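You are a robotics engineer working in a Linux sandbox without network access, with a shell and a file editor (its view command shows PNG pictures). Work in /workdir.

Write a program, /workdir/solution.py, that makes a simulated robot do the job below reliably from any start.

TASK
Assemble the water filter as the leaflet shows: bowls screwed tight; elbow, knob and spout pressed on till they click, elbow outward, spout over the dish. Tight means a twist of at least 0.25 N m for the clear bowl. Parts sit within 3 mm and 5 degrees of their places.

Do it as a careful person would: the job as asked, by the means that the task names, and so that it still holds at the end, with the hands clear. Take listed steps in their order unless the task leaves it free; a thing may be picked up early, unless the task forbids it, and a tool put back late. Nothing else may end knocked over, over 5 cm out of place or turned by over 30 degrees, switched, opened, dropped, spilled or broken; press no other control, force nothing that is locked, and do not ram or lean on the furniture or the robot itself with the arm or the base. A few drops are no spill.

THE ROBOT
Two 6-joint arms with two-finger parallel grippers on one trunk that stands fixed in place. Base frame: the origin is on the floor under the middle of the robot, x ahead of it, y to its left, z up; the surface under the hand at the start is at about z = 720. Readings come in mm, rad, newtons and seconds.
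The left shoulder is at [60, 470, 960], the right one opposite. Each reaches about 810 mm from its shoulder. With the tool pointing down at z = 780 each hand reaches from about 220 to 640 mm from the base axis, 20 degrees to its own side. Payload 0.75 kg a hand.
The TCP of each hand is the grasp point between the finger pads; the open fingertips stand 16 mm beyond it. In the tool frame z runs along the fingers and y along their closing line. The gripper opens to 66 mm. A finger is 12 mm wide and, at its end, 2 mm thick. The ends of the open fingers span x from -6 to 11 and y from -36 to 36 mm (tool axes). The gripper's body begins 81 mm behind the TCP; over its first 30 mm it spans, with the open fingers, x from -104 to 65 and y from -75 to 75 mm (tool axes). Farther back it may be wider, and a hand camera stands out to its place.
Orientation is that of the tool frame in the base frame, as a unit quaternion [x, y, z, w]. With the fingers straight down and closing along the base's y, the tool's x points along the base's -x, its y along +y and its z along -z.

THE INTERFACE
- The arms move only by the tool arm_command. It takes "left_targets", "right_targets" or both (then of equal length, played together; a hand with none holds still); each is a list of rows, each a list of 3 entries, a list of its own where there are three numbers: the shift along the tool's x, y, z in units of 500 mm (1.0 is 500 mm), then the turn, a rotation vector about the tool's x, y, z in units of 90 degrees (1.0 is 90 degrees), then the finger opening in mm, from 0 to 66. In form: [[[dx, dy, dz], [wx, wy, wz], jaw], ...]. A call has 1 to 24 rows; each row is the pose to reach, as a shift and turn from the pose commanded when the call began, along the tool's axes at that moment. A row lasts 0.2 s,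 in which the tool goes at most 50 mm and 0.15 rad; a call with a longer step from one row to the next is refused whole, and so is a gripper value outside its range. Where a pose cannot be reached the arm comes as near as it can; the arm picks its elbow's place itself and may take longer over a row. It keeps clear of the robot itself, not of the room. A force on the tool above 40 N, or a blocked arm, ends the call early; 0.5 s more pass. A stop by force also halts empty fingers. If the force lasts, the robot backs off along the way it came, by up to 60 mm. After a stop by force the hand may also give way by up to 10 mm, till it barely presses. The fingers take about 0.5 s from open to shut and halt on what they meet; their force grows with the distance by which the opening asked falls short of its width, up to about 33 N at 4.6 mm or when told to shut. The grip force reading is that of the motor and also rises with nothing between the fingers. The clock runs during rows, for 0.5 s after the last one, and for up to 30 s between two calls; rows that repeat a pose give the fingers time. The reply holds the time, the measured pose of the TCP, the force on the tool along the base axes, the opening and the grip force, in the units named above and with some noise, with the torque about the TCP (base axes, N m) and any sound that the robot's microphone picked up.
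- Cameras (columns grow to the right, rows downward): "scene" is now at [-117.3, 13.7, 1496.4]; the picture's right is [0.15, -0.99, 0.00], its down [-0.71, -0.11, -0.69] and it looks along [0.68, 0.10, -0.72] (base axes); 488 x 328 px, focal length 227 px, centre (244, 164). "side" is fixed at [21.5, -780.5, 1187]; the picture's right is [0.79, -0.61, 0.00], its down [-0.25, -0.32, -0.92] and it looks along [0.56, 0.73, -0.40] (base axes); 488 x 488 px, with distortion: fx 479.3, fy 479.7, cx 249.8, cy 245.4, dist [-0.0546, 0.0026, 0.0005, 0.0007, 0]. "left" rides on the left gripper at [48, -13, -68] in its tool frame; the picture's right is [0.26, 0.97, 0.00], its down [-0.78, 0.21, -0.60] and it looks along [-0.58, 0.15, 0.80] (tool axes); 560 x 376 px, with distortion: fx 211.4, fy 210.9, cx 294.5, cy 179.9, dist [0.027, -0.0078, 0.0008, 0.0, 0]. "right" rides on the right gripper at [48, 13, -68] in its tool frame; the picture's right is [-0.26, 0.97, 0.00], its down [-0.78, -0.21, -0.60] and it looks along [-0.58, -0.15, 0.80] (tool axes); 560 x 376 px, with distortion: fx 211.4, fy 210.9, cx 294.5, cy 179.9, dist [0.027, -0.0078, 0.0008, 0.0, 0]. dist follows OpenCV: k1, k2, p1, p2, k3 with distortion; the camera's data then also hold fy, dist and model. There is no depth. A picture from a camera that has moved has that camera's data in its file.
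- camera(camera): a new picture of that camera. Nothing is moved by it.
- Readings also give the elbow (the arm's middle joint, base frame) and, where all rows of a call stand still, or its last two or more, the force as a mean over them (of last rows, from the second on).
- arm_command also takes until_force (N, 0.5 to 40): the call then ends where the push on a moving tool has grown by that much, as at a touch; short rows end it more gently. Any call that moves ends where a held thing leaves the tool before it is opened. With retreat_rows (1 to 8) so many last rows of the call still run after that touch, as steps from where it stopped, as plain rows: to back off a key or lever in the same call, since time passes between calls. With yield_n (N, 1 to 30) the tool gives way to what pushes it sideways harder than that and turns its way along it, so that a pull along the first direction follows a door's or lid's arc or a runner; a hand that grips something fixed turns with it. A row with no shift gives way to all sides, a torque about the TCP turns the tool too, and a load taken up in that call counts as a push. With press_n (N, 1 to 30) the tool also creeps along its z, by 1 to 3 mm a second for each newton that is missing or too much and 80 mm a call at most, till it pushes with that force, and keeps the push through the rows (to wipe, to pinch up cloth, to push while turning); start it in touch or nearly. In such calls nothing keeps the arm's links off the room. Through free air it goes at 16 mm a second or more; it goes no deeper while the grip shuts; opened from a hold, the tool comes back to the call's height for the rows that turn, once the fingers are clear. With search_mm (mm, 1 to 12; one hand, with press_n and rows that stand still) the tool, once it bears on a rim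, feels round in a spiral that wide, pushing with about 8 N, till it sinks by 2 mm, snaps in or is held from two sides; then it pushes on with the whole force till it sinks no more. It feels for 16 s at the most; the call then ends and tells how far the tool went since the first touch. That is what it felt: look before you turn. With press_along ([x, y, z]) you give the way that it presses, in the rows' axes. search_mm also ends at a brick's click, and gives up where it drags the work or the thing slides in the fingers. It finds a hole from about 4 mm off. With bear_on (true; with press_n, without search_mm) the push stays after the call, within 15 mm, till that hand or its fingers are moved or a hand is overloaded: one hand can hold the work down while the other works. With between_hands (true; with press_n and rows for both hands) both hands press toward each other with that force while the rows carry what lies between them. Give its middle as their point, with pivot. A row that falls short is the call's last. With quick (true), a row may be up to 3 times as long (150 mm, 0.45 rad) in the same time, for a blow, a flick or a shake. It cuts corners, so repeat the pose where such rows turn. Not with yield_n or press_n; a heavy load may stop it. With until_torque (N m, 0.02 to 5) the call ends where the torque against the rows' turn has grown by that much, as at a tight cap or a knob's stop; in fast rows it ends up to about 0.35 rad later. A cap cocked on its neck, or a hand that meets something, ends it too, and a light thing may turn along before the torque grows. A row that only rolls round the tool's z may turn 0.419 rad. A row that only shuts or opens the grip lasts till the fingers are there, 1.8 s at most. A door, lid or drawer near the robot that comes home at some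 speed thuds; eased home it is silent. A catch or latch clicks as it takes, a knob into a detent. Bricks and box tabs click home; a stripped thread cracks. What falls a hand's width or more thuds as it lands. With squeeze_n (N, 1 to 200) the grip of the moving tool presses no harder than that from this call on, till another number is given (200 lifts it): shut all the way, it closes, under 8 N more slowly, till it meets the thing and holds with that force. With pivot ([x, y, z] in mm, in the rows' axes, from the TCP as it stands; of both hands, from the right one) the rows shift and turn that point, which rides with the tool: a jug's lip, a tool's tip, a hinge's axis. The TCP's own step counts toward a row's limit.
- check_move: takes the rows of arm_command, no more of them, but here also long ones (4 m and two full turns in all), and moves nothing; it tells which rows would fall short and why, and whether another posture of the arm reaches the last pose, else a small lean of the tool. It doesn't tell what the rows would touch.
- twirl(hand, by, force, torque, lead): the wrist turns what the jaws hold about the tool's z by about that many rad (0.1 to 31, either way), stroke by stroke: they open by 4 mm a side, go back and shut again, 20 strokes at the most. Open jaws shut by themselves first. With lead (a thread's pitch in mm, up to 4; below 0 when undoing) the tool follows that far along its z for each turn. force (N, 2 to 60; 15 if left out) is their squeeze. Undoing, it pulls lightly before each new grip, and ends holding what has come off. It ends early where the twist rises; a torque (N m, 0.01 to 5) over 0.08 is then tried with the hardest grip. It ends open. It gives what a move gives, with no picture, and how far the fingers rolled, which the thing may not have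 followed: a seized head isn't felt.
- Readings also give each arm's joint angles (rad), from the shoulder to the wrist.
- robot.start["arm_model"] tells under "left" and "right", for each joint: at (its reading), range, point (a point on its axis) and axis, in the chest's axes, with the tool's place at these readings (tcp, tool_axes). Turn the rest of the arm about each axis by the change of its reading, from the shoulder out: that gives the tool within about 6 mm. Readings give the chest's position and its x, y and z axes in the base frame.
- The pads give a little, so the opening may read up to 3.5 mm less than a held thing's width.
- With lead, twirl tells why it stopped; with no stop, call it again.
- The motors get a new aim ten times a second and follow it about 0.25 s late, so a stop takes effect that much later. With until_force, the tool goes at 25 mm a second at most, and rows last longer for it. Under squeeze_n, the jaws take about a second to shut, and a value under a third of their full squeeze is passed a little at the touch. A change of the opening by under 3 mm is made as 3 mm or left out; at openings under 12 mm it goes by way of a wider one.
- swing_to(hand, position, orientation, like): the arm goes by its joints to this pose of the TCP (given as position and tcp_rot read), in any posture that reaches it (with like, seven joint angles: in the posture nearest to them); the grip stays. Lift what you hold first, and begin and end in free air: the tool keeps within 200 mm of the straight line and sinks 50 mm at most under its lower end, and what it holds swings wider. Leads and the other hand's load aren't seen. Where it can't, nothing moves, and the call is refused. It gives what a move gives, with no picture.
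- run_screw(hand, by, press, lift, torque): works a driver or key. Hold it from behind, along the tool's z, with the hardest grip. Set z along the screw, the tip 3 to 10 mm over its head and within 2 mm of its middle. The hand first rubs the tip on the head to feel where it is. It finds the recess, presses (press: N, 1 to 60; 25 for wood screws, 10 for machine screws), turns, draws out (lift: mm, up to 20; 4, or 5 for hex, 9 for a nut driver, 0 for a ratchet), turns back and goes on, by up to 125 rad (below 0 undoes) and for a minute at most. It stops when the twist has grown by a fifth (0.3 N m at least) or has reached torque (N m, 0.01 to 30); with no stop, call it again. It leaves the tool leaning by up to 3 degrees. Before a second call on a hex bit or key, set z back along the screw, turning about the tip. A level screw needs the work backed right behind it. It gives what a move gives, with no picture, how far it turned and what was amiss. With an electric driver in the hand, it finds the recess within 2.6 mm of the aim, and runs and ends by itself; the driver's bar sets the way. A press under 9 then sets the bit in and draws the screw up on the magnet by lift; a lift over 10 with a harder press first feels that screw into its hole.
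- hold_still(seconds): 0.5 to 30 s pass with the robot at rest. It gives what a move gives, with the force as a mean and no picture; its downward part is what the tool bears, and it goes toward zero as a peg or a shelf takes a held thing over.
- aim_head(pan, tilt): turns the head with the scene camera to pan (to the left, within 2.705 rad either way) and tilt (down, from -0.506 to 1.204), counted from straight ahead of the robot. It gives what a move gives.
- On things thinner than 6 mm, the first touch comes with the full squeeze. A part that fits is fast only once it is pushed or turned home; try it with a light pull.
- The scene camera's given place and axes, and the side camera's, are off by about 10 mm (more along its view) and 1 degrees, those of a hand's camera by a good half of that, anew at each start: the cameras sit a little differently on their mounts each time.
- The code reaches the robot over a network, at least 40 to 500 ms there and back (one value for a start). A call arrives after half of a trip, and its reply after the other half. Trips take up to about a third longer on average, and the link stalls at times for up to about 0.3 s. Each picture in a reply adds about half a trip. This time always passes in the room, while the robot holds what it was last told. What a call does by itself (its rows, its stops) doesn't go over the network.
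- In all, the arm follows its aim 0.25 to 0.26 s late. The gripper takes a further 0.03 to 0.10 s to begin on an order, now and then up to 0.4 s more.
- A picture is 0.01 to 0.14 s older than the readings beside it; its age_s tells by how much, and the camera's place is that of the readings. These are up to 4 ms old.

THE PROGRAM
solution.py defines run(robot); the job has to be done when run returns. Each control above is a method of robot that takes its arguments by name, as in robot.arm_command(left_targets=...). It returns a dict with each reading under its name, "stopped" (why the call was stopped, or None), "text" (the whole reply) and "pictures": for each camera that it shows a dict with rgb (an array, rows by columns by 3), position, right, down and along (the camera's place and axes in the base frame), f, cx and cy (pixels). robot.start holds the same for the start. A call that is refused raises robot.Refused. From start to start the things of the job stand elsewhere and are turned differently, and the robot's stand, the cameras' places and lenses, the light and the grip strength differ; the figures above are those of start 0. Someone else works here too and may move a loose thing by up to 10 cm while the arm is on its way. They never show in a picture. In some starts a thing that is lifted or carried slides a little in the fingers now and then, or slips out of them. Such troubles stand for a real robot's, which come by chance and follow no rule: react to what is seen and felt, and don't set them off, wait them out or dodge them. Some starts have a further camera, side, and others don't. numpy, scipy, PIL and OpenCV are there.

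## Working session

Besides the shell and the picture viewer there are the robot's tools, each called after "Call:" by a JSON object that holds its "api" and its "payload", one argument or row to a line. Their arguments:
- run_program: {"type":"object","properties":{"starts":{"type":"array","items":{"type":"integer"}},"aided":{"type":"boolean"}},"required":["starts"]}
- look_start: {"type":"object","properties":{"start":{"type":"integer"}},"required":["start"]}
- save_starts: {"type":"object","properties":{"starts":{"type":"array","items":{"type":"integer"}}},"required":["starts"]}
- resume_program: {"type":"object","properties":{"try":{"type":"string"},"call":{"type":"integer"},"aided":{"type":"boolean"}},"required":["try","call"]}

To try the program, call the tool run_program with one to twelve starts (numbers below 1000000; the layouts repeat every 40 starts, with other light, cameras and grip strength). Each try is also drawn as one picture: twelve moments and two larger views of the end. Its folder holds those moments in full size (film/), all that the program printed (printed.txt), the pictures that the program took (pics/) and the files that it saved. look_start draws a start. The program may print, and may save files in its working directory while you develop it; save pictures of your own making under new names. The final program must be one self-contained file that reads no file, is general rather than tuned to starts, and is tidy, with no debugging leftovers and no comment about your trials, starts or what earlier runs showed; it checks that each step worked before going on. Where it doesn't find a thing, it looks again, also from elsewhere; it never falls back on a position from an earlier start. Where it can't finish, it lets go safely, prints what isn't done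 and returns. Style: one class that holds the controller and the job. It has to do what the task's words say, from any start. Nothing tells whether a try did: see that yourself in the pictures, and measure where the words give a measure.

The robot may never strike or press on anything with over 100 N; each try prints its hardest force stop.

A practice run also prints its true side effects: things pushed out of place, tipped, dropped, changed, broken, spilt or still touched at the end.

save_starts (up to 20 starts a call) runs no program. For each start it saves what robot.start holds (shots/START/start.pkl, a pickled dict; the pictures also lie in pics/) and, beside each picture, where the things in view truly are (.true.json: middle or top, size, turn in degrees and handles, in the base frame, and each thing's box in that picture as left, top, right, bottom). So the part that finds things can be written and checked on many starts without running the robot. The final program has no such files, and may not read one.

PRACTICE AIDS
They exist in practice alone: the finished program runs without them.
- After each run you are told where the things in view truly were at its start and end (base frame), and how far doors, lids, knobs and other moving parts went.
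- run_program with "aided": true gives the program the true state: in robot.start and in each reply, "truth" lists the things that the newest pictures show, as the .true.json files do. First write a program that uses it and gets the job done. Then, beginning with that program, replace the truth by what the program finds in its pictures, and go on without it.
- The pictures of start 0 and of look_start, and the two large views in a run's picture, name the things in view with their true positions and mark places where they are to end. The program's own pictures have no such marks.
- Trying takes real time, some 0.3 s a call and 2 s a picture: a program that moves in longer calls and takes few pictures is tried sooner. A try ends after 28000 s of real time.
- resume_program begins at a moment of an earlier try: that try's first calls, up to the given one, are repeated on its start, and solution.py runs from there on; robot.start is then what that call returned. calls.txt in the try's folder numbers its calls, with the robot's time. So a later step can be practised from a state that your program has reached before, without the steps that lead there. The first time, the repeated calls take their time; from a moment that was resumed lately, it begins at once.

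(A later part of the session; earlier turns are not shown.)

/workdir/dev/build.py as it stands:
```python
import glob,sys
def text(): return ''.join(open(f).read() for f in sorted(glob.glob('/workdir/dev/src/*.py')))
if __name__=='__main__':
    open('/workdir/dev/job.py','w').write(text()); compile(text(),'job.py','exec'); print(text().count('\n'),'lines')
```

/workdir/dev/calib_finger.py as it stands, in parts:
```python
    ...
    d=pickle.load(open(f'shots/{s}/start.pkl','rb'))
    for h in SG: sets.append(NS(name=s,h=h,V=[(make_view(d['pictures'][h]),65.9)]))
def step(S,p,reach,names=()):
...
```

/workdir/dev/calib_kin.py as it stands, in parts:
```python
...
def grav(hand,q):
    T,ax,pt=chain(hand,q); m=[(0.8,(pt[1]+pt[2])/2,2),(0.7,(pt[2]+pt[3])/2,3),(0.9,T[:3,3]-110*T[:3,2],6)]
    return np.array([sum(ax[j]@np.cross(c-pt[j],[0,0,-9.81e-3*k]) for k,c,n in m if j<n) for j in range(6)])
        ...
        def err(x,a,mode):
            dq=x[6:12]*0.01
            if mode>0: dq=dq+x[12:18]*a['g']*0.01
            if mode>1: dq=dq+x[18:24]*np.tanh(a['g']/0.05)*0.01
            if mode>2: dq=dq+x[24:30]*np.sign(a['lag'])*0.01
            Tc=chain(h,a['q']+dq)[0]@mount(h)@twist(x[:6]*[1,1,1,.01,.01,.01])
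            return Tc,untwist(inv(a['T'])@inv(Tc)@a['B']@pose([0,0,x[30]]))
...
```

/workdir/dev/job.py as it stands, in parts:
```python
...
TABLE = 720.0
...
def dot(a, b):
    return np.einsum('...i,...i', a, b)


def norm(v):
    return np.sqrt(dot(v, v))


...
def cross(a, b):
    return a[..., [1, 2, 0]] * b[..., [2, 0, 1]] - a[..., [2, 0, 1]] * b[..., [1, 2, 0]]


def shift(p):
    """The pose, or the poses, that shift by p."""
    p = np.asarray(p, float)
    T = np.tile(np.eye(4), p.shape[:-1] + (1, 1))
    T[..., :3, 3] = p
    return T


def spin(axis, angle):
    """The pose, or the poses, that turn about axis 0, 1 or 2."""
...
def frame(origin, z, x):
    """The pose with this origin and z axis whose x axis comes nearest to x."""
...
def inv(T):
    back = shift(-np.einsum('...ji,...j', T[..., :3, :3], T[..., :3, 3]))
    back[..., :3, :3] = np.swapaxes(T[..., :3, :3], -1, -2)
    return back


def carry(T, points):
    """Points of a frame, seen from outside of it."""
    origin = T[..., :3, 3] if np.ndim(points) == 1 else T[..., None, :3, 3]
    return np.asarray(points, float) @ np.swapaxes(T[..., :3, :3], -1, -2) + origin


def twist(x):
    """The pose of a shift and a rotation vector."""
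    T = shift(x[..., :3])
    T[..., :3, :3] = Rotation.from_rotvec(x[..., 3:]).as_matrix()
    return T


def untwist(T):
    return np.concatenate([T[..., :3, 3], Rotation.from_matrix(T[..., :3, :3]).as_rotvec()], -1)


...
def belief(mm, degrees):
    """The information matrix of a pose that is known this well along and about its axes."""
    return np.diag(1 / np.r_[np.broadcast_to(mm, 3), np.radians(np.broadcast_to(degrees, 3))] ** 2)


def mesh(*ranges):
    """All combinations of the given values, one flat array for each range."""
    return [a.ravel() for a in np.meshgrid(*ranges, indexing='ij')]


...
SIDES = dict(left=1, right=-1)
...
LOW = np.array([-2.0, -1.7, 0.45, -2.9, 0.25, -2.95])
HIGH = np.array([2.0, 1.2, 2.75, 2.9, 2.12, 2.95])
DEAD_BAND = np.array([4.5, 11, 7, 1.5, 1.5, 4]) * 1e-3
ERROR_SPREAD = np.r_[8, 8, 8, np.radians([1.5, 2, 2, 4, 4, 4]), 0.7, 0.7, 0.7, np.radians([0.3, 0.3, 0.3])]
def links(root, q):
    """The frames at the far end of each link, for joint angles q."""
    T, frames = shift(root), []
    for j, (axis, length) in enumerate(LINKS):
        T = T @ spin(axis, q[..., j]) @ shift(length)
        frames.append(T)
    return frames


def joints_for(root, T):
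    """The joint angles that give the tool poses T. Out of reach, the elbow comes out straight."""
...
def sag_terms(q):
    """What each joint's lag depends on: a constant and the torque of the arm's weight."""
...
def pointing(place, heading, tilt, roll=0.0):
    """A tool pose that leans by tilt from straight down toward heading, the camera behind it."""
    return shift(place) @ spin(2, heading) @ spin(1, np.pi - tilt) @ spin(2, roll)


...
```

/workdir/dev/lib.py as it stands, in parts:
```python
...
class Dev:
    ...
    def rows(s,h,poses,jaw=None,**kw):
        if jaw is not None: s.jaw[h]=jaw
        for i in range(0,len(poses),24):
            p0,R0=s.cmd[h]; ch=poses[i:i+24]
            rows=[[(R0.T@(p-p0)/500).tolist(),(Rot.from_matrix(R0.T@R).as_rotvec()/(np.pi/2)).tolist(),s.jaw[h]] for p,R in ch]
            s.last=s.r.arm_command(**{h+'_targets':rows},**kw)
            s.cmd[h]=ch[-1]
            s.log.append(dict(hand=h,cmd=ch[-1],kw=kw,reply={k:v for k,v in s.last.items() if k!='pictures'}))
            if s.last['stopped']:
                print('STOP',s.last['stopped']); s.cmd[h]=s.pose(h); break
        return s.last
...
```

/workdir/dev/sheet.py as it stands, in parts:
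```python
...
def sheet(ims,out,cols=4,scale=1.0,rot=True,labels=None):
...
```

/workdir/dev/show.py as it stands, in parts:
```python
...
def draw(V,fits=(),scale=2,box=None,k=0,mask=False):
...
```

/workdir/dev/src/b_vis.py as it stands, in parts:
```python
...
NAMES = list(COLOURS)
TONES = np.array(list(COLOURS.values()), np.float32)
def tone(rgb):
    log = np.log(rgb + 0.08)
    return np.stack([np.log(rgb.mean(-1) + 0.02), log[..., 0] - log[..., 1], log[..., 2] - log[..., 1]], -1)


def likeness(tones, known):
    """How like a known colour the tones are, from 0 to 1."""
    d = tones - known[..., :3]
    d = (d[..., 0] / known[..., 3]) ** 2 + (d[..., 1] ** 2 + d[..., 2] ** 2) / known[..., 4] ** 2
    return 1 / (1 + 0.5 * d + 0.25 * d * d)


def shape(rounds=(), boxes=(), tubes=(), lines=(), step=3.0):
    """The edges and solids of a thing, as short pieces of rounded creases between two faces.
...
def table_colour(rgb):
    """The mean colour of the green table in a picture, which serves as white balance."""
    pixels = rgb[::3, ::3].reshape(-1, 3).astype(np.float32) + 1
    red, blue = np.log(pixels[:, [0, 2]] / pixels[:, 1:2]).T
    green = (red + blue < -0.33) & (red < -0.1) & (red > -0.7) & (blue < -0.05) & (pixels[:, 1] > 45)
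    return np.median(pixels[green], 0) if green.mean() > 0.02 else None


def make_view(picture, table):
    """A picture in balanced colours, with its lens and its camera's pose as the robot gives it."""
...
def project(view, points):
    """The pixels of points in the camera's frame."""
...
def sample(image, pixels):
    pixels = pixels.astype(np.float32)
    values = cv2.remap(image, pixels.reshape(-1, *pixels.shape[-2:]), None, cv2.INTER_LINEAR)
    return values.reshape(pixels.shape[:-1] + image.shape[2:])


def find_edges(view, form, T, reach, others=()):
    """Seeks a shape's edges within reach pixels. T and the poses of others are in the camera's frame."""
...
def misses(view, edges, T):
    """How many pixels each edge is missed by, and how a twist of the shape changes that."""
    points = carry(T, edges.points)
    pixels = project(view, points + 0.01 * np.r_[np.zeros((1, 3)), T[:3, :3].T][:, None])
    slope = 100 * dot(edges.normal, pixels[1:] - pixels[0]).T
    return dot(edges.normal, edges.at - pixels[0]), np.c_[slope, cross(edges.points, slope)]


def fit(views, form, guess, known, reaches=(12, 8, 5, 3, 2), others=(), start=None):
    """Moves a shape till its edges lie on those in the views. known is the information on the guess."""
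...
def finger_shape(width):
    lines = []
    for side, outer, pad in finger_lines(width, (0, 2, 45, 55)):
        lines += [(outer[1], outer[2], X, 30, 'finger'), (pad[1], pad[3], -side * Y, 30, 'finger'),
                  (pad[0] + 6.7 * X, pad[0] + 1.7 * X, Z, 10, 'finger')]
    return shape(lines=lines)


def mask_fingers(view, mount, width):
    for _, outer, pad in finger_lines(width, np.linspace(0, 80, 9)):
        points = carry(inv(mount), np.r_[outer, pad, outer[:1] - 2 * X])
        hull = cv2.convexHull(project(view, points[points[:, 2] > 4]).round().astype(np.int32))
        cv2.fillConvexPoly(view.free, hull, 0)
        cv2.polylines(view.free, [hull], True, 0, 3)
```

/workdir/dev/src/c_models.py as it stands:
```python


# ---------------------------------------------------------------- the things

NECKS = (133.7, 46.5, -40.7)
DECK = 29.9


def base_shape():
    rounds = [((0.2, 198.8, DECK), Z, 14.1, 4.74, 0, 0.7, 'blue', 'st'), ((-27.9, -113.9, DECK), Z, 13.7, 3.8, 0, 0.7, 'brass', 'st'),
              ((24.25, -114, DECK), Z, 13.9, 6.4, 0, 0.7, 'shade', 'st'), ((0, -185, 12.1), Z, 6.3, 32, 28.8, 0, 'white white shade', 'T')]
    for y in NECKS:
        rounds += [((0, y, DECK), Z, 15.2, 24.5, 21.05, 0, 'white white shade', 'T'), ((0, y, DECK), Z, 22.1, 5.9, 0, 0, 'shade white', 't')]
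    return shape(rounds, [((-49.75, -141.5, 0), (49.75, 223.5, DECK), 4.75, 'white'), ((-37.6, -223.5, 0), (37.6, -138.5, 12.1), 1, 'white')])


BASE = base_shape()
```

```bash
cd /workdir; cat >> dev/src/b_vis.py <<'EOF'


# ---------------------------------------------------------------- the table as a chart

CELL = 4.0
CHART = np.stack(np.meshgrid(np.arange(60, 900, CELL), np.arange(-760, 760, CELL), indexing='ij'), -1)


class_marker = None


def chart(views, colour, height):
    """For each cell at this height over the table, how far the views agree on this colour."""
    points = np.dstack([CHART, np.full(CHART.shape[:2], TABLE + height)])
    total, count = 0, 0
    for view in views:
        local = carry(inv(view.pose), points)
        pixels = project(view, local)
        seen = sample(view.free, pixels) * (local[..., 2] > 0.4 * norm(local))
        total = total + seen * likeness(tone(sample(view.rgb, pixels)), TONES[NAMES.index(colour)])
        count = count + seen
    return total / (count + 0.1)


def match(charts, probes, yaws):
    """The best score and yaw in each cell of a pattern of probes: colour, height, weight and places."""
    scores = np.zeros((len(yaws),) + CHART.shape[:2], np.float32)
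    for colour, height, weight, places in probes:
        padded = np.pad(charts(colour, height).astype(np.float32), 70) * (weight / len(places))
        for score, yaw in zip(scores, yaws):
            for i, j in (np.asarray(places) @ spin(2, yaw)[:2, :2].T / CELL + 70).round().astype(int):
                score += padded[i:i + score.shape[0], j:j + score.shape[1]]
    return scores.max(0), np.asarray(yaws)[scores.argmax(0)]
EOF
sed -i '/^class_marker = None$/,+2d' dev/src/b_vis.py
cat >> dev/src/c_models.py <<'EOF'
BASE_PROBES = (('white', DECK, 1.0, np.c_[*mesh((-36, 36), np.linspace(-130, 210, 12))]),
               ('white', 12, 0.2, np.c_[*mesh((-20, 20), (-170, -205))]),
               ('table', DECK, 0.4, np.c_[*mesh((-90, 68), np.linspace(-130, 210, 8))]),
               ('table', DECK, 0.3, np.c_[*mesh((-30, 0, 30), (-250, 244))]))
EOF
cat > dev/src/d_robot.py <<'EOF'


class Trouble(Exception):
    """A step did not work out."""


class FilterAssembly:
    """The controller of the two arms and the job that they do."""

    def __init__(self, robot):
        self.robot, self.reply = robot, robot.start
        self.arms = [self.new_arm(name, side) for name, side in SIDES.items()]
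        self.tables, self.sightings, self.base = {}, [], None
        self.random = np.random.default_rng(0)

    @staticmethod
    def new_arm(name, side):
        lag = np.c_[[0, 0, -7e-3, 0, -3e-3, 0], [0, -3e-3, 0, 0, 0, 0], DEAD_BAND]
        return NS(name=name, side=side, root=np.array([60, 470 * side, 960.0]), errors=np.zeros(15),
                  mount=frame(np.array([48, -13 * side, -68.0]), [-0.577, 0.153 * side, 0.802], [0.256 * side, 0.967, 0]),
                  home=np.array([0.15 * side, -0.25, 1.95, 0, 1.35, 0]), aim=None, adrift=True, trend=np.zeros(6),
                  lag=lag, lag_info=np.tile(np.diag([0.5, 2, 3.0]), (6, 1, 1)), jaw=66.0, load=None)

    # ------------------------------------------------------------ where the arms are

    def reading(self, arm, name):
        return np.array(self.reply[f'{arm.name}_{name}'], float)

    def joints(self, arm):
        s = -arm.side
        return self.reading(arm, 'joint angles')[[0, 1, 3, 4, 5, 6]] * [s, 1, 1, s, 1, s]

    def tool(self, arm, q=None, errors=None):
        """Where the tool truly is at these joint readings, or now."""
        q, errors = self.joints(arm) if q is None else q, arm.errors if errors is None else errors
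        return links(arm.root + errors[:3], q + errors[3:9])[-1] @ twist(errors[9:])

    def solve(self, arm, T):
        """The joint readings that truly give the tool poses T."""
        return joints_for(arm.root + arm.errors[:3], T @ inv(twist(arm.errors[9:]))) - arm.errors[3:9]

    # ------------------------------------------------------------ moving

    def lag_terms(self, q, trend):
        return np.concatenate([sag_terms(q), trend[..., None]], -1)

    def swing(self, arm, q):
        """Goes to q through free air and thereby learns the commanded pose anew."""
        arm.aim = q + dot(arm.lag, self.lag_terms(q, 0 * q))
        T = links(arm.root, arm.aim)[-1]
        self.reply = self.robot.swing_to(hand=arm.name, position=T[:3, 3].tolist(),
                                         orientation=Rotation.from_matrix(T[:3, :3]).as_quat().tolist())
        arm.trend, arm.adrift = np.clip((arm.aim - self.joints(arm)) / DEAD_BAND * 0, -1, 1), False

    def send(self, arm, aims, **options):
        """Commands these joint angles, one row each. Tells why the arm stopped, if it did."""
        for first in range(0, len(aims), 24):
            batch = aims[first:first + 24]
            steps = untwist(inv(links(arm.root, arm.aim)[-1]) @ links(arm.root, batch)[-1])
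            rows = [[(step[:3] / 500).tolist(), (step[3:] / (np.pi / 2)).tolist(), float(arm.jaw)] for step in steps]
            self.reply = self.robot.arm_command(**{arm.name + '_targets': rows}, **options)
            arm.aim = batch[-1]
            if self.reply['stopped']:
                arm.aim, arm.adrift = self.joints(arm), True
                return self.reply['stopped']
        return None

    def follow(self, arm, path, pace=40.0, **options):
        """Follows a fine path of joint readings, easing in and out and making up for sag and friction."""
        path = np.r_[[self.joints(arm)], path]
        T = links(arm.root, path)[-1]
        steps = untwist(inv(T[:-1]) @ T[1:])
        effort = np.max([norm(steps[:, :3]) / pace, norm(steps[:, 3:]) / 0.11, np.abs(np.diff(path, axis=0)).max(1) / 0.13], 0)
        effort = np.r_[0, np.cumsum(effort + 1e-9)]
        count = int(effort[-1] + 3) if effort[-1] > 0.5 else 1
        speed = np.minimum(3, np.minimum(np.arange(count) + 1, count - np.arange(count)))
        rows = np.stack([np.interp(np.cumsum(speed) / speed.sum() * effort[-1], effort, q) for q in path.T], 1)
        trends = [arm.trend]
        for step in np.diff(np.r_[path[:1], rows], axis=0):
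            trends.append(np.clip(trends[-1] + step / 0.002, -1, 1))
        terms, arm.trend = self.lag_terms(rows, np.array(trends[1:])), trends[-1]
        stopped = self.send(arm, rows + dot(arm.lag, terms), **options)
        if not (stopped or options or arm.adrift) and effort[-1] > 1:
            arm.lag_info += terms[-1][:, :, None] * terms[-1][:, None]
            gain = np.linalg.solve(arm.lag_info, terms[-1][..., None])[..., 0]
            arm.lag += gain * np.clip(rows[-1] - self.joints(arm), -0.01, 0.01)[:, None]
        return stopped

    def line(self, arm, start, goal):
        """The joint readings along a straight way of the tool."""
        step = untwist(inv(start) @ goal)
        count = int(max(norm(step[:3]) / 6, norm(step[3:]) / 0.04)) + 1
        return self.solve(arm, start @ twist(np.linspace(0, 1, count + 1)[1:, None] * step))

    def set_jaw(self, arm, opening, rows=1, **options):
        arm.jaw = opening
        self.send(arm, np.tile(arm.aim, (rows, 1)), **options)

    # ------------------------------------------------------------ looking

    def look(self, camera):
        """A new view from a hand or, with None, from the head."""
        name = camera.name if camera else 'scene'
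        picture = self.robot.camera(camera=name)['pictures'][name]
        if name not in self.tables:
            self.tables[name] = table_colour(picture['rgb'])
        view = make_view(picture, self.tables[name])
        if camera:
            view.arm, view.q, view.width = camera, self.joints(camera), self.reading(camera, 'width')
            view.pose = self.tool(camera) @ camera.mount
            mask_fingers(view, camera.mount, view.width)
        return view

    def calibrate_mount(self, arm):
        """Finds the camera's true place on the hand from the outlines of the fingers."""
        views = []
        for opening in (20, 42, 66):
            self.set_jaw(arm, opening, 3)
            views.append(self.look(arm))
            views[-1].free[:], views[-1].pose = 1, np.eye(4)
        forms, known, results = [finger_shape(view.width) for view in views], belief((5, 5, 10), 0.7), []
        for depth in (0, -14, 14):
            error = np.r_[0, 0, depth, 0, 0, 0.0]
            for reach in (45, 40, 30, 20, 14, 10, 6, 4, 3, 2):
                T, info, pull, hits = inv(arm.mount @ twist(error)), known, -known @ error, []
                for view, form in zip(views, forms):
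                    edges = find_edges(view, form, T, reach)
                    miss, J = misses(view, edges, T)
                    slope = J[:, :3] @ T[:3, :3].T
                    J = -np.c_[slope, cross(carry(T, edges.points), slope)]
                    weighted = J.T * edges.weight / ((1 + (2 * miss / reach) ** 2) * (0.7 + 0.15 * reach)) ** 2
                    info, pull = info + weighted @ J, pull + weighted @ miss
                    hits += list((edges.weight > 0) & (np.abs(miss) < 1))
                error += np.linalg.solve(info, pull)
            results.append((np.mean(hits), error))
        share, error = max(results, key=lambda result: result[0])
        self.note('mount', arm.name, share, error * [1, 1, 1, 100, 100, 100])
        if share > 0.6:
            arm.mount = arm.mount @ twist(error)
        return share > 0.6

    def sight_base(self, view, result):
        """Adds a sighting of the base and refits the errors of both arms and the base's place to all."""
        spread = 3 * np.linalg.inv(result.info + belief(50, 10)) + np.linalg.inv(belief(0.5, 0.12))
        self.sightings.append((view.arm.side, view.q, inv(view.arm.mount @ inv(view.pose) @ result.pose),
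                               np.linalg.cholesky(np.linalg.inv(spread)).T))
        sides, q, seen, weights = map(np.array, zip(*self.sightings))

        def residuals(x):
            base, out = shift([x[0], x[1], TABLE]) @ spin(2, x[2]), np.zeros((len(q), 6))
            for arm, errors in zip(self.arms, x[3:].reshape(2, -1)):
                own = sides == arm.side
                if own.any():
                    out[own] = untwist(seen[own] @ inv(self.tool(arm, q[own], errors)) @ base)
            return dot(weights, out[:, None])

        x = np.r_[self.base[:2, 3], untwist(self.base)[5], self.arms[0].errors, self.arms[1].errors]
        known = np.diag(np.r_[0, 0, 0, ERROR_SPREAD ** -2, ERROR_SPREAD ** -2])
        for scale in (100, 5, 3):
            miss = residuals(x)
            J = np.stack([1e4 * (residuals(x + 1e-4 * e) - miss).ravel() for e in np.eye(len(x))], 1)
            weighted = J.T * np.repeat(1 / (1 + dot(miss, miss) / scale ** 2), 6)
            x = x - np.linalg.solve(weighted @ J + known, weighted @ miss.ravel() + known @ x)
        self.base = shift([x[0], x[1], TABLE]) @ spin(2, x[2])
        self.arms[0].errors, self.arms[1].errors = x[3:].reshape(2, -1)
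        view.pose = self.tool(view.arm, view.q) @ view.arm.mount
        return norm(residuals(x))

    def find_base(self):
        view = self.look(None)
        score, yaw = match(lambda colour, height: chart([view], colour, height), BASE_PROBES, np.radians(np.arange(-30, 31, 3)))
        best = np.unravel_index(score.argmax(), score.shape)
        self.base = shift([*CHART[best], TABLE]) @ spin(2, yaw[best])
        self.note('base', score[best], self.base[:3, 3], yaw[best])

    def calibrate_arm(self, arm):
        """Looks at the base from many postures, to learn how the arm's readings err."""
        target = carry(self.base, np.c_[np.zeros(600), self.random.uniform(-90, 90, 600) + 40 * arm.side, np.full(600, DECK)])
        heading, tilt, roll, away = self.random.uniform((-1.0, 0, -1.2, 150), (1.0, 0.7, 1.2, 240), (600, 4)).T
        heading += np.arctan2(*(target - arm.root).T[1::-1])
        T = pointing(target, heading, tilt, roll) @ shift(away[:, None] * -Z)
        q = self.solve(arm, T)
        safe = (T[:, 2, 3] > 900) & (carry(T, [[0, 0, 0], [-104, 0, -80], [0, 0, -200]])[..., 0].max(1) < self.base[0, 3] + 70)
        q = q[safe & ((q > LOW + 0.1) & (q < HIGH - 0.1)).all(1) & (np.abs(q[:, 5]) < 1.9)]
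        tour = [q[np.argmin(norm(q - np.median(q, 0)))]]
        for _ in range(11):
            tour.append(q[np.argmax(norm((q[:, None] - tour) * [3, 2, 2, 1, 1.5, 0.7]).min(1))])
        good, tour = 0, tour[::-1]
        while tour and good < 10:
            goal = tour.pop(int(np.argmin(norm(tour - self.joints(arm)))) if good else -1)
            self.follow(arm, np.linspace(self.joints(arm), goal, 20))
            view = self.look(arm)
            if good < 3:
                starts = [self.base @ shift([x, y, 0]) for x, y in zip(*mesh((0, -30, 30) if not good else 0, (0, -24, 24, -48, 48)))]
                result = max((fit([view], BASE, T, belief(15, 4), (24, 16, 10, 6, 4)) for T in starts), key=lambda r: r.count)
                result = fit([view], BASE, result.pose, belief(50, 10), (4, 3, 2))
            else:
                result = fit([view], BASE, self.base, belief(15, 4), (14, 8, 5, 3, 2))
            self.note('view', arm.name, result.share, result.count, untwist(inv(self.base) @ result.pose) * [1, 1, 1, 57, 57, 57], view=view, fits=[result])
            if result.share > 0.65 and result.count > 120:
                misfit = self.sight_base(view, result)
                good += 1
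        self.note('errors', arm.name, arm.errors * np.repeat([1, 57, 57, 1, 57], 3), misfit, self.base[:3, 3])
        self.follow(arm, np.linspace(self.joints(arm), arm.home, 20))

    def calibrate(self):
        for arm in self.arms:
            self.swing(arm, arm.home)
        self.find_base()
        for arm in self.arms:
            self.calibrate_mount(arm)
            self.calibrate_arm(arm)

    def note(self, *words, **extra):
        pass
EOF
cat > dev/harness.py <<'EOF'
import pickle,time,os,sys,copy,traceback
from show import *
import job
class Counted:
    def __init__(s,robot,n=0): s.r=robot; s.n=n; s.start=robot.start; s.Refused=robot.Refused; s.truth=robot.start.get('truth'); s.log=[]; s.pic=None; s.wait=0
    def __getattr__(s,name):
        f=getattr(s.r,name)
        def call(**kw):
            t=time.time(); r=f(**kw); s.n+=1; s.wait+=time.time()-t
            if r.get('truth'): s.truth=r['truth']
            if name=='camera': s.pic=r['pictures'][kw['camera']]
            else:
                o={k:(len(v) if k.endswith('targets') else np.round(v,2).tolist() if isinstance(v,(list,float)) else v) for k,v in kw.items()}
                with open('calls_dev.txt','a') as g: g.write(f"#{s.n} {name} {o} :: {r['text']}\n".replace('\n',' | ')+'\n')
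            return r
        return call
def fmt(w):
    if isinstance(w,(float,np.floating)): return f'{w:.2f}'
    if isinstance(w,np.ndarray): return '['+' '.join(f'{x:.1f}' if abs(x)>=3 else f'{x:.2f}' for x in w.ravel())+']'
    return str(w)
class Dev(job.FilterAssembly):
    def __init__(s,robot,resume=None):
        super().__init__(Counted(robot)); s.t0=time.time()
        if resume:
            st=pickle.load(open(f'/workdir/runs/{resume[0]}/state{resume[1]}.pkl','rb')); s.__dict__.update(st); s.robot.n=resume[1]
    def note(s,*words,view=None,fits=(),loud=False):
        line=f'#{s.robot.n} '+' '.join(fmt(w) for w in words)
        with open('log.txt','a') as f: f.write(line+'\n')
        if loud: print(line)
        if view is not None:
            os.makedirs('ov',exist_ok=True); im=draw(view,fits,2)
            cv2.imwrite(f"ov/{s.robot.n:04d}_{words[0].split()[0]}.jpg",(im[::-1,::-1] if hasattr(view,'arm') else im)[...,::-1],[1,92])
    def say(s,*w,**k): s.note(*w,loud=True,**k)
    def checkpoint(s,tag=''):
        pickle.dump({k:v for k,v in s.__dict__.items() if k not in('robot','t0') and not callable(v)},open(f'state{s.robot.n}.pkl','wb')); s.note('checkpoint',tag)
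    def keep(s,view,tag=''):
        "save a view for offline work"
        d=NS(picture=s.robot.pic,table=s.tables[view.arm.name if hasattr(view,'arm') else 'scene'],pose=view.pose,tag=tag,n=s.robot.n,truth=s.robot.truth,base=s.base,
             **(dict(arm=view.arm.name,mount=view.arm.mount,q=view.q,width=view.width) if hasattr(view,'arm') else {}))
        with open('views.pkl','ab') as f: pickle.dump(d,f)
    def true(s,name):
        return [t for t in s.robot.start['truth'] if name in t['name']]
    def done(s): print(f'calls {s.robot.n} real {time.time()-s.t0:.0f}s cpu {time.process_time():.0f}s sim {s.reply["clock"]}')
def load_views(run):
    out=[]
    with open(f'/workdir/runs/{run}/views.pkl','rb') as f:
        while True:
            try: d=pickle.load(f)
            except EOFError: return out
            V=make_view(d.picture,d.table); V.__dict__.update({k:v for k,v in d.__dict__.items() if k!='picture'}); V.raw=d.picture['rgb']
            if hasattr(d,'mount'): mask_fingers(V,d.mount,d.width)
            out.append(V)
EOF
cat > dev/ov.py <<'EOF'
import sys,glob,cv2,re
from sheet import sheet
run=glob.glob(f'/workdir/runs/{sys.argv[1]}*')[0]; F=sorted(glob.glob(run+'/ov/*')); sel=sys.argv[2]
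if re.fullmatch(r'[\d,-]+',sel):
    N=[n for p in sel.split(',') for n in range(int(p.split('-')[0]),int(p.split('-')[-1])+1)]; F=[f for f in F if int(f.split('/')[-1][:4]) in N]
else: F=[f for f in F if re.search(sel,f.split('/')[-1])]
sc=float(sys.argv[3]) if len(sys.argv)>3 else 0.4; cols=int(sys.argv[4]) if len(sys.argv)>4 else 3
I=[cv2.imread(f)[...,::-1] for f in F[:24]]
if len(sys.argv)>5: x,y,w,h=map(int,sys.argv[5].split(',')); I=[i[y:y+h,x:x+w] for i in I]
sheet(I,'/workdir/tmp/s.png',cols=cols,scale=sc,rot=False,labels=[f.split('/')[-1][:-4] for f in F])
EOF
cat > solution.py <<'EOF'
import sys; sys.path.insert(0,'/workdir/dev')
from harness import *
def run(robot):
    J=Dev(robot); J.calibrate(); J.checkpoint('cal')
    J.say('true base',np.array(J.true('base')[0]['centre']),J.base[:3,3]); 
    for a in J.arms: J.say(a.lag.T*1000)
    J.done()
EOF
python3 dev/build.py; cd dev; python3 -c "
from job import *
q=np.array([0.15, -0.25, 1.95, 0, 1.35, 0]); r=np.array([60,470,960.]); T=links(r,q)[-1]; print(T.round(2), joints_for(r,T))
from calib_kin import grav
q=np.array([0.3,0.5,1.2,0.4,1.0,0.2]); print(sag_terms(q)[:,1],grav('right',q))
" 2>&1 | tail -3; cd ..; python3 -c "
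import sys; sys.path.insert(0,'dev')
from job import *
q=np.array([0.15, -0.25, 1.95, 0, 1.35, 0]); r=np.array([60,470,960.]); T=links(r,q)[-1]; print(T.round(2), joints_for(r,T))
from calib_kin import grav
q=np.array([0.3,0.5,1.2,0.4,1.0,0.2]); print(sag_terms(q)[:,1],grav('right',q))
"
```

```text
636 lines
 [-9.00000e-02  0.00000e+00 -1.00000e+00  1.02785e+03]
 [ 0.00000e+00  0.00000e+00  0.00000e+00  1.00000e+00]] [ 1.50000000e-01 -2.50000000e-01  1.95000000e+00  8.71320432e-18
  1.35000000e+00 -1.17486777e-16]
[[-9.80000e-01 -1.50000e-01  9.00000e-02  3.55930e+02]
 [-1.50000e-01  9.90000e-01  1.00000e-02  5.14730e+02]
 [-9.00000e-02  0.00000e+00 -1.00000e+00  1.02785e+03]
 [ 0.00000e+00  0.00000e+00  0.00000e+00  1.00000e+00]] [ 1.50000000e-01 -2.50000000e-01  1.95000000e+00  8.71320432e-18
  1.35000000e+00 -1.17486777e-16]
[ 0.    7.84  3.99 -0.26  0.31  0.  ] [ 0.    7.85  3.99 -0.26  0.3   0.  ]
```

Call:
{"api": "run_program", "payload": {
  "starts": [2,7,12,25],
  "aided": true
}}

```text
start 2: the program ran to its end; ended at 95 s after 59 calls; force stops 0; side effects: none; picture: runs/009_start2/film.png
truly, at the start (base frame, mm): red seal ring middle [316.0, 31.0, 734.0], turned -93.0 degrees; sediment candle middle [530.0, -62.0, 767.0], turned -148.0 degrees; red seal ring middle [314.0, -60.0, 734.0], turned -90.0 degrees; carbon candle middle [303.0, 406.0, 767.0], turned -122.0 degrees; red seal ring middle [314.0, -147.0, 734.0], turned -90.0 degrees; ceramic candle middle [550.0, 84.0, 767.0], turned 8.0 degrees; drip dish middle [440.0, -420.0, 732.0], turned 25.0 degrees; drip grid middle [319.0, -253.0, 727.0], turned -66.0 degrees; clear bowl middle [437.0, 224.0, 748.0], turned -122.0 degrees; clear bowl middle [647.0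, 314.0, 748.0], turned 17.0 degrees; clear bowl middle [406.0, 397.0, 748.0], turned -37.0 degrees; blue inlet elbow middle [588.0, -284.0, 729.0], turned 14.0 degrees; green knob middle [664.0, -325.0, 730.0], turned -92.0 degrees; chrome spout middle [585.0, -469.0, 730.0], turned -33.0 degrees; filter base middle [425.0, -98.0, 746.0], turned -90.0 degrees; leaflet middle [689.0, -16.0, 853.0], turned -89.0 degrees
truly, at the end (base frame, mm): red seal ring middle [316.0, 31.0, 734.0], turned -93.0 degrees; sediment candle middle [530.0, -62.0, 767.0], turned -148.0 degrees; red seal ring middle [314.0, -60.0, 734.0], turned -90.0 degrees; carbon candle middle [303.0, 406.0, 767.0], turned -122.0 degrees; red seal ring middle [314.0, -147.0, 734.0], turned -90.0 degrees; ceramic candle middle [550.0, 84.0, 767.0], turned 8.0 degrees; drip dish middle [440.0, -420.0, 732.0], turned 25.0 degrees; drip grid middle [319.0, -253.0, 727.0], turned -66.0 degrees; clear bowl middle [437.0, 224.0, 748.0], turned -122.0 degrees; clear bowl middle [647.0, 314.0, 748.0], turned 17.0 degrees; clear bowl middle [406.0, 397.0, 748.0], turned -37.0 degrees; blue inlet elbow middle [588.0, -284.0, 729.0], turned 14.0 degrees; green knob middle [664.0, -325.0, 730.0], turned -92.0 degrees; chrome spout middle [585.0, -469.0, 730.0], turned -33.0 degrees
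#59 true base [425.0 -98.0 746.0] [431.0 -96.0 720.0]
#59 [0.59 2.69 -7.7 -0.39 -1.06 -0.52 0.00 -3.2 -0.96 -2.47 -1.07 0.00 4.9 11.2 7.9 2.48 1.53 5.5]
#59 [0.90 -3.0 -6.9 -0.09 -1.77 1.77 0.00 -2.15 -0.63 -2.20 -1.77 -0.00 4.4 10.4 10.0 1.18 2.69 4.0]
calls 59 real 62s cpu 2s sim 94.5

start 7: the program ran to its end; ended at 91 s after 58 calls; force stops 0; side effects: none; picture: runs/009_start7/film.png
truly, at the start (base frame, mm): red seal ring middle [312.0, 119.0, 734.0], turned -92.0 degrees; sediment candle middle [395.0, 405.0, 767.0], turned -83.0 degrees; red seal ring middle [314.0, 40.0, 734.0], turned -90.0 degrees; carbon candle middle [362.0, 310.0, 767.0], turned 176.0 degrees; red seal ring middle [317.0, -37.0, 734.0], turned -90.0 degrees; ceramic candle middle [529.0, 121.0, 767.0], turned 156.0 degrees; drip dish middle [323.0, -211.0, 732.0], turned -75.0 degrees; drip grid middle [350.0, -309.0, 727.0], turned -78.0 degrees; clear bowl middle [541.0, 200.0, 748.0], turned -57.0 degrees; clear bowl middle [467.0, 435.0, 748.0], turned 96.0 degrees; clear bowl middle [451.0, 302.0, 769.0], turned -114.0 degrees; blue inlet elbow middle [525.0, -74.0, 729.0], turned -155.0 degrees; green knob middle [544.0, 26.0, 730.0], turned -149.0 degrees; chrome spout middle [533.0, -355.0, 730.0], turned 36.0 degrees; filter base middle [425.0, 2.0, 746.0], turned -90.0 degrees; leaflet middle [716.0, 15.0, 853.0], turned -84.0 degrees
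truly, at the end (base frame, mm): red seal ring middle [312.0, 119.0, 734.0], turned -92.0 degrees; sediment candle middle [395.0, 405.0, 767.0], turned -83.0 degrees; red seal ring middle [314.0, 40.0, 734.0], turned -90.0 degrees; carbon candle middle [362.0, 310.0, 767.0], turned 176.0 degrees; red seal ring middle [317.0, -37.0, 734.0], turned -90.0 degrees; ceramic candle middle [529.0, 121.0, 767.0], turned 156.0 degrees; drip dish middle [323.0, -211.0, 732.0], turned -75.0 degrees; drip grid middle [350.0, -309.0, 727.0], turned -78.0 degrees; clear bowl middle [541.0, 200.0, 748.0], turned -57.0 degrees; clear bowl middle [467.0, 435.0, 748.0], turned 96.0 degrees; clear bowl middle [451.0, 302.0, 769.0], turned -114.0 degrees; blue inlet elbow middle [525.0, -74.0, 729.0], turned -155.0 degrees; green knob middle [544.0, 26.0, 730.0], turned -149.0 degrees; chrome spout middle [533.0, -355.0, 730.0], turned 36.0 degrees
#58 true base [425.0 2.00 746.0] [426.5 -0.52 720.0]
#58 [1.11 -1.49 -7.3 0.41 1.32 -1.08 0.00 -2.15 -1.62 -3.8 0.07 -0.00 5.5 11.9 10.5 1.70 0.89 6.1]
#58 [0.46 1.11 -7.7 0.48 0.26 1.16 0.00 -2.78 -0.85 -2.00 -1.43 0.00 4.8 10.9 6.2 3.3 2.45 6.7]
calls 58 real 64s cpu 2s sim 91.2

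start 12: the program ran to its end; ended at 87 s after 57 calls; force stops 0; side effects: none; picture: runs/009_start12/film.png
truly, at the start (base frame, mm): red seal ring middle [314.0, 77.0, 734.0], turned -90.0 degrees; sediment candle middle [712.0, 183.0, 767.0], turned 48.0 degrees; red seal ring middle [316.0, -12.0, 734.0], turned -87.0 degrees; carbon candle middle [295.0, 240.0, 767.0], turned -64.0 degrees; red seal ring middle [314.0, -97.0, 734.0], turned -90.0 degrees; ceramic candle middle [273.0, 389.0, 767.0], turned -40.0 degrees; drip dish middle [626.0, -417.0, 732.0], turned 41.0 degrees; drip grid middle [316.0, -265.0, 727.0], turned -118.0 degrees; clear bowl middle [416.0, 263.0, 748.0], turned 90.0 degrees; clear bowl middle [472.0, 399.0, 748.0], turned -40.0 degrees; clear bowl middle [517.0, 267.0, 748.0], turned -166.0 degrees; blue inlet elbow middle [402.0, -372.0, 729.0], turned -49.0 degrees; green knob middle [536.0, 13.0, 730.0], turned -168.0 degrees; chrome spout middle [502.0, -356.0, 730.0], turned -140.0 degrees; filter base middle [425.0, -48.0, 746.0], turned -90.0 degrees; leaflet middle [715.0, -89.0, 853.0], turned -94.0 degrees
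truly, at the end (base frame, mm): red seal ring middle [314.0, 77.0, 734.0], turned -90.0 degrees; sediment candle middle [712.0, 183.0, 767.0], turned 48.0 degrees; red seal ring middle [316.0, -12.0, 734.0], turned -87.0 degrees; carbon candle middle [295.0, 240.0, 767.0], turned -64.0 degrees; red seal ring middle [314.0, -97.0, 734.0], turned -90.0 degrees; ceramic candle middle [273.0, 389.0, 767.0], turned -40.0 degrees; drip dish middle [626.0, -417.0, 732.0], turned 41.0 degrees; drip grid middle [316.0, -265.0, 727.0], turned -118.0 degrees; clear bowl middle [416.0, 263.0, 748.0], turned 90.0 degrees; clear bowl middle [472.0, 399.0, 748.0], turned -40.0 degrees; clear bowl middle [517.0, 267.0, 748.0], turned -166.0 degrees; blue inlet elbow middle [402.0, -372.0, 729.0], turned -49.0 degrees; green knob middle [536.0, 13.0, 730.0], turned -168.0 degrees; chrome spout middle [502.0, -356.0, 730.0], turned -140.0 degrees
#57 true base [425.0 -48.0 746.0] [430.1 -51.5 720.0]
#57 [0.42 1.15 -7.6 1.46 -1.46 -3.3 0.00 -2.53 -0.51 -2.49 -1.21 -0.00 6.8 11.1 7.3 3.4 2.99 5.9]
#57 [0.03 -3.3 -7.3 0.77 -0.51 1.76 0.00 -1.86 -0.53 -3.1 -1.61 -0.00 5.8 9.7 9.9 2.85 2.60 3.7]
calls 57 real 59s cpu 2s sim 86.8

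start 25: the program ran to its end; ended at 96 s after 58 calls; force stops 0; side effects: none; picture: runs/009_start25/film.png
truly, at the start (base frame, mm): red seal ring middle [264.0, 27.0, 734.0], turned -90.0 degrees; sediment candle middle [491.0, 9.0, 767.0], turned 120.0 degrees; red seal ring middle [265.0, -54.0, 734.0], turned -90.0 degrees; carbon candle middle [310.0, 198.0, 767.0], turned -4.0 degrees; red seal ring middle [264.0, -147.0, 734.0], turned -90.0 degrees; ceramic candle middle [491.0, 196.0, 767.0], turned 9.0 degrees; drip dish middle [601.0, -407.0, 732.0], turned 174.0 degrees; drip grid middle [251.0, -261.0, 727.0], turned 125.0 degrees; clear bowl middle [613.0, 277.0, 748.0], turned -174.0 degrees; clear bowl middle [447.0, 410.0, 748.0], turned -153.0 degrees; clear bowl middle [401.0, 229.0, 748.0], turned 126.0 degrees; blue inlet elbow middle [509.0, -257.0, 729.0], turned -133.0 degrees; green knob middle [292.0, -478.0, 730.0], turned -122.0 degrees; chrome spout middle [427.0, -459.0, 735.0], turned -126.0 degrees; filter base middle [375.0, -98.0, 746.0], turned -90.0 degrees; leaflet middle [646.0, -95.0, 853.0], turned -89.0 degrees
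truly, at the end (base frame, mm): red seal ring middle [264.0, 27.0, 734.0], turned -90.0 degrees; sediment candle middle [491.0, 9.0, 767.0], turned 120.0 degrees; red seal ring middle [265.0, -54.0, 734.0], turned -90.0 degrees; carbon candle middle [310.0, 198.0, 767.0], turned -4.0 degrees; red seal ring middle [264.0, -147.0, 734.0], turned -90.0 degrees; ceramic candle middle [491.0, 196.0, 767.0], turned 9.0 degrees; drip dish middle [601.0, -407.0, 732.0], turned 174.0 degrees; drip grid middle [251.0, -261.0, 727.0], turned 125.0 degrees; clear bowl middle [613.0, 277.0, 748.0], turned -174.0 degrees; clear bowl middle [447.0, 410.0, 748.0], turned -153.0 degrees; clear bowl middle [401.0, 229.0, 748.0], turned 126.0 degrees; blue inlet elbow middle [509.0, -257.0, 729.0], turned -133.0 degrees; green knob middle [292.0, -478.0, 730.0], turned -122.0 degrees; chrome spout middle [427.0, -459.0, 735.0], turned -126.0 degrees
#58 true base [375.0 -98.0 746.0] [378.2 -102.9 720.0]
#58 [0.91 2.20 -7.3 -0.94 -2.72 -1.61 0.00 -2.73 -0.76 -2.65 -0.46 0.00 6.4 12.2 9.7 3.5 3.5 6.5]
#58 [-0.30 1.29 -8.7 -0.79 -1.22 0.11 0.00 -2.88 -0.21 -3.0 -1.45 -0.00 5.7 9.5 8.8 3.0 2.82 4.0]
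calls 58 real 66s cpu 2s sim 95.9
```

```bash
cd /workdir; cat runs/009_start2/log.txt; grep -h -E "errors|mount|base" runs/009_start{7,12,25}/log.txt; head -c 1500 runs/009_start2/calls_dev.txt; python3 dev/ov.py 009_start2 view 0.3 5
```

```text
#3 base 1.63 [428.0 -100.0 720.0] 0.00
#9 mount left 0.96 [-3.7 1.49 -2.73 -0.37 0.56 0.99]
#11 view left 1.00 226 [0.58 2.21 -2.21 -0.26 0.64 3.8]
#13 view left 0.94 367 [4.8 0.17 -1.06 0.11 0.31 -0.45]
#15 view left 0.87 334 [-1.07 1.04 -1.41 0.09 0.39 0.19]
#17 view left 0.84 303 [0.15 0.82 0.31 0.00 0.06 0.28]
#19 view left 0.85 285 [-0.41 -1.15 -0.36 -0.06 -0.08 -0.05]
#21 view left 0.88 323 [0.09 -2.98 1.95 -0.30 -0.26 0.11]
#23 view left 0.93 305 [1.21 1.46 -0.38 0.27 -0.45 0.15]
#25 view left 0.91 266 [0.85 0.07 -0.36 -0.10 -0.50 0.04]
#27 view left 0.94 388 [-1.33 -0.23 -1.24 -0.24 0.13 -0.09]
#29 view left 1.00 153 [-0.03 0.40 -0.90 0.12 -0.61 0.16]
#29 errors left [0.00 -0.00 -1.37 0.00 -0.46 0.08 -0.34 0.18 4.1 -0.17 0.09 0.15 -0.07 -0.00 0.02] [0.93 2.15 0.42 0.92 1.23 2.82 1.46 1.51 1.19 0.89] [424.4 -99.0 720.0]
#36 mount right 0.97 [-1.47 2.45 15.5 -0.19 0.18 0.07]
#38 view right 0.96 220 [-6.8 -12.7 -8.2 -1.25 3.2 -2.50]
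#40 view right 0.99 393 [0.15 3.1 1.62 0.09 0.29 0.28]
#42 view right 0.99 363 [0.11 -1.23 -0.13 0.05 -0.03 -0.14]
#44 view right 0.99 233 [-0.98 1.29 0.34 0.08 0.12 0.02]
#46 view right 0.97 276 [-0.80 1.95 -0.21 0.11 0.20 0.18]
#48 view right 0.99 227 [-0.43 0.21 -0.59 0.03 -0.08 -0.03]
#50 view right 0.93 384 [-0.31 -0.25 -0.23 0.20 0.28 0.01]
#52 view right 0.91 218 [-0.34 1.12 0.56 -0.10 -0.08 0.11]
#54 view right 0.91 310 [0.56 -0.28 0.62 -0.09 -0.33 -0.05]
#57 view right 1.00 244 [0.18 -0.05 0.81 -0.14 -0.27 0.13]
#57 errors right [-2.08 -0.07 1.32 0.75 -0.24 0.21 -0.80 -3.3 -2.03 0.03 0.04 0.07 -0.13 0.05 -0.01] [0.93 2.15 0.42 0.93 1.23 2.81 1.47 1.51 1.18 0.91 1.25 1.45 1.40 0.39 1.71 0.25 1.06 1.30 0.82 0.59] [431.0 -96.0 720.0]
#59 checkpoint cal
#59 true base [425.0 -98.0 746.0] [431.0 -96.0 720.0]
#59 [0.59 2.69 -7.7 -0.39 -1.06 -0.52 0.00 -3.2 -0.96 -2.47 -1.07 0.00 4.9 11.2 7.9 2.48 1.53 5.5]
#59 [0.90 -3.0 -6.9 -0.09 -1.77 1.77 0.00 -2.15 -0.63 -2.20 -1.77 -0.00 4.4 10.4 10.0 1.18 2.69 4.0]
#3 base 1.58 [452.0 0.00 720.0] 0.00
#9 mount left 0.95 [2.13 -6.5 -2.93 0.46 0.21 -0.13]
#29 errors left [-0.00 -0.00 0.30 0.00 0.36 -0.73 2.43 -0.93 1.59 -0.27 -0.05 -0.16 0.02 -0.19 0.01] [1.00 0.86 0.77 1.25 1.06 0.69 1.37 0.68 0.79 0.75] [438.1 7.4 720.0]
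#36 mount right 1.00 [-3.7 -1.65 3.5 -0.82 -0.19 -0.15]
#57 errors right [2.30 0.49 2.52 -0.19 -0.04 0.23 -0.54 0.90 -2.45 0.08 -0.03 -0.19 -0.12 -0.08 -0.01] [1.00 0.87 0.77 1.25 1.07 0.69 1.36 0.67 0.79 0.76 1.78 1.10 0.93 0.74 0.41 1.02 0.69 1.17 1.03 0.77] [426.5 -0.52 720.0]
#58 true base [425.0 2.00 746.0] [426.5 -0.52 720.0]
#3 base 1.56 [420.0 -48.0 720.0] 0.00
#9 mount left 0.96 [-0.44 4.5 -8.1 -0.36 0.70 -0.01]
#29 errors left [0.00 -0.00 -0.41 0.00 -0.43 0.13 -0.01 -2.00 0.64 -0.25 0.20 0.18 -0.02 -0.04 0.00] [1.01 1.24 1.24 0.49 0.65 1.14 1.32 1.11 1.16 0.73] [432.9 -48.1 720.0]
#36 mount right 0.94 [-0.73 4.3 4.4 -0.50 -0.48 0.25]
#56 errors right [-0.60 0.96 0.42 0.72 0.01 0.01 -3.1 -1.00 1.95 0.00 0.06 -0.22 -0.04 -0.01 0.01] [1.02 1.24 1.24 0.49 0.65 1.14 1.31 1.11 1.17 0.73 0.80 1.05 1.05 1.79 1.28 1.70 1.13 0.59 1.47 0.81] [430.1 -51.5 720.0]
#57 true base [425.0 -48.0 746.0] [430.1 -51.5 720.0]
#3 base 1.64 [376.0 -92.0 720.0] 0.00
#9 mount left 0.96 [-1.19 2.41 -0.36 -0.18 -0.46 0.79]
#30 errors left [0.00 0.00 2.32 0.00 0.08 -0.17 -1.99 -1.83 -0.17 -0.18 0.12 -0.18 0.10 0.03 -0.00] [1.58 1.03 1.82 1.32 1.62 0.83 1.63 0.86 2.06 0.58] [377.1 -104.2 720.0]
#37 mount right 0.93 [4.5 1.81 3.5 -0.18 0.71 -0.30]
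#57 errors right [-0.47 -0.96 0.07 0.21 -0.01 -0.27 -1.86 0.15 1.56 -0.22 -0.16 -0.31 -0.05 0.04 0.01] [1.58 1.03 1.82 1.32 1.62 0.83 1.63 0.87 2.05 0.59 0.93 1.47 1.37 0.93 1.58 0.72 1.89 1.06 1.00 1.49] [378.2 -102.9 720.0]
#58 true base [375.0 -98.0 746.0] [378.2 -102.9 720.0]
#1 swing_to {'hand': 'left', 'position': [357.44, 514.95, 1033.2], 'orientation': [-0.07, 1.0, 0.0, 0.06]} :: clock: 2.1 | left_position: [358.0, 513.2, 1027.8] | left_tcp_rot: [-0.075, 0.996, 0.003, 0.043] | left_wrist_force: [3.1, 0.4, 1.3] | left_moment: [-0.01, 0.01, 0.04] | left_width: 66.0 | left_grasp_force: 0.0 | left_joint angles: [-0.145, -0.241, 0.0, 1.941, 0.0, 1.356, 0.007] | left_elbow: [47.0, 468.0, 1266.0] | right_position: [329.9, -124.7, 1039.6] | right_tcp_rot: [-0.003, 1.0, -0.009, -0.007] | right_wrist_force: [-0.6, -1.8, -0.4] | right_moment: [0.02, 0.01, 0.0] | right_width: 66.0 | right_grasp_force: 0.1 | right_joint angles: [0.908, 0.29, 0.0, 1.251, 0.0, 1.623, 0.901] | right_elbow: [147.9, -357.2, 1229.9] | chest position: [-0.1, 0.1, 959.9] | chest axes: [[1.0, 0.0, 0.0], [0.0, 1.0, 0.0], [0.0, 0.0, 1.0]] | head pan, tilt: [0.03, 1.089] | 
#2 swing_to {'hand': 'right', 'position': [357.44, -514.95, 1033.2], 'orientation': [0.07, 1.0, -0.0, 0.06]} :: clock: 4.2 | left_position: [358.0, 513.3, 1027.3] | left_tcp_rot: [-0.075, 0.996, 0.003, 0.043] | left_wrist_force: [1.6, -0.3, 1.2] | left_moment: [-0.03, 0.05, 0.01] | left_width: 66.0 | left_grasp_force: 0.0 | left_joint angles: [-0.145, -0.241, 0.0, 1.943, 0.0, 1.353, 0.005] | left_elbow: [47.0, 468.0, 1266.0] | right_position: [357.8, -514.4, 1028.5] | right_tcp_rot: [0.074, 0.996, -0.004, 0.045] | right_wrist_force: [2.7, -0.2, 1.4] | right_moment: [0.01, 0.09, -0.04] | right_width: 66.0 | right_gr
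```

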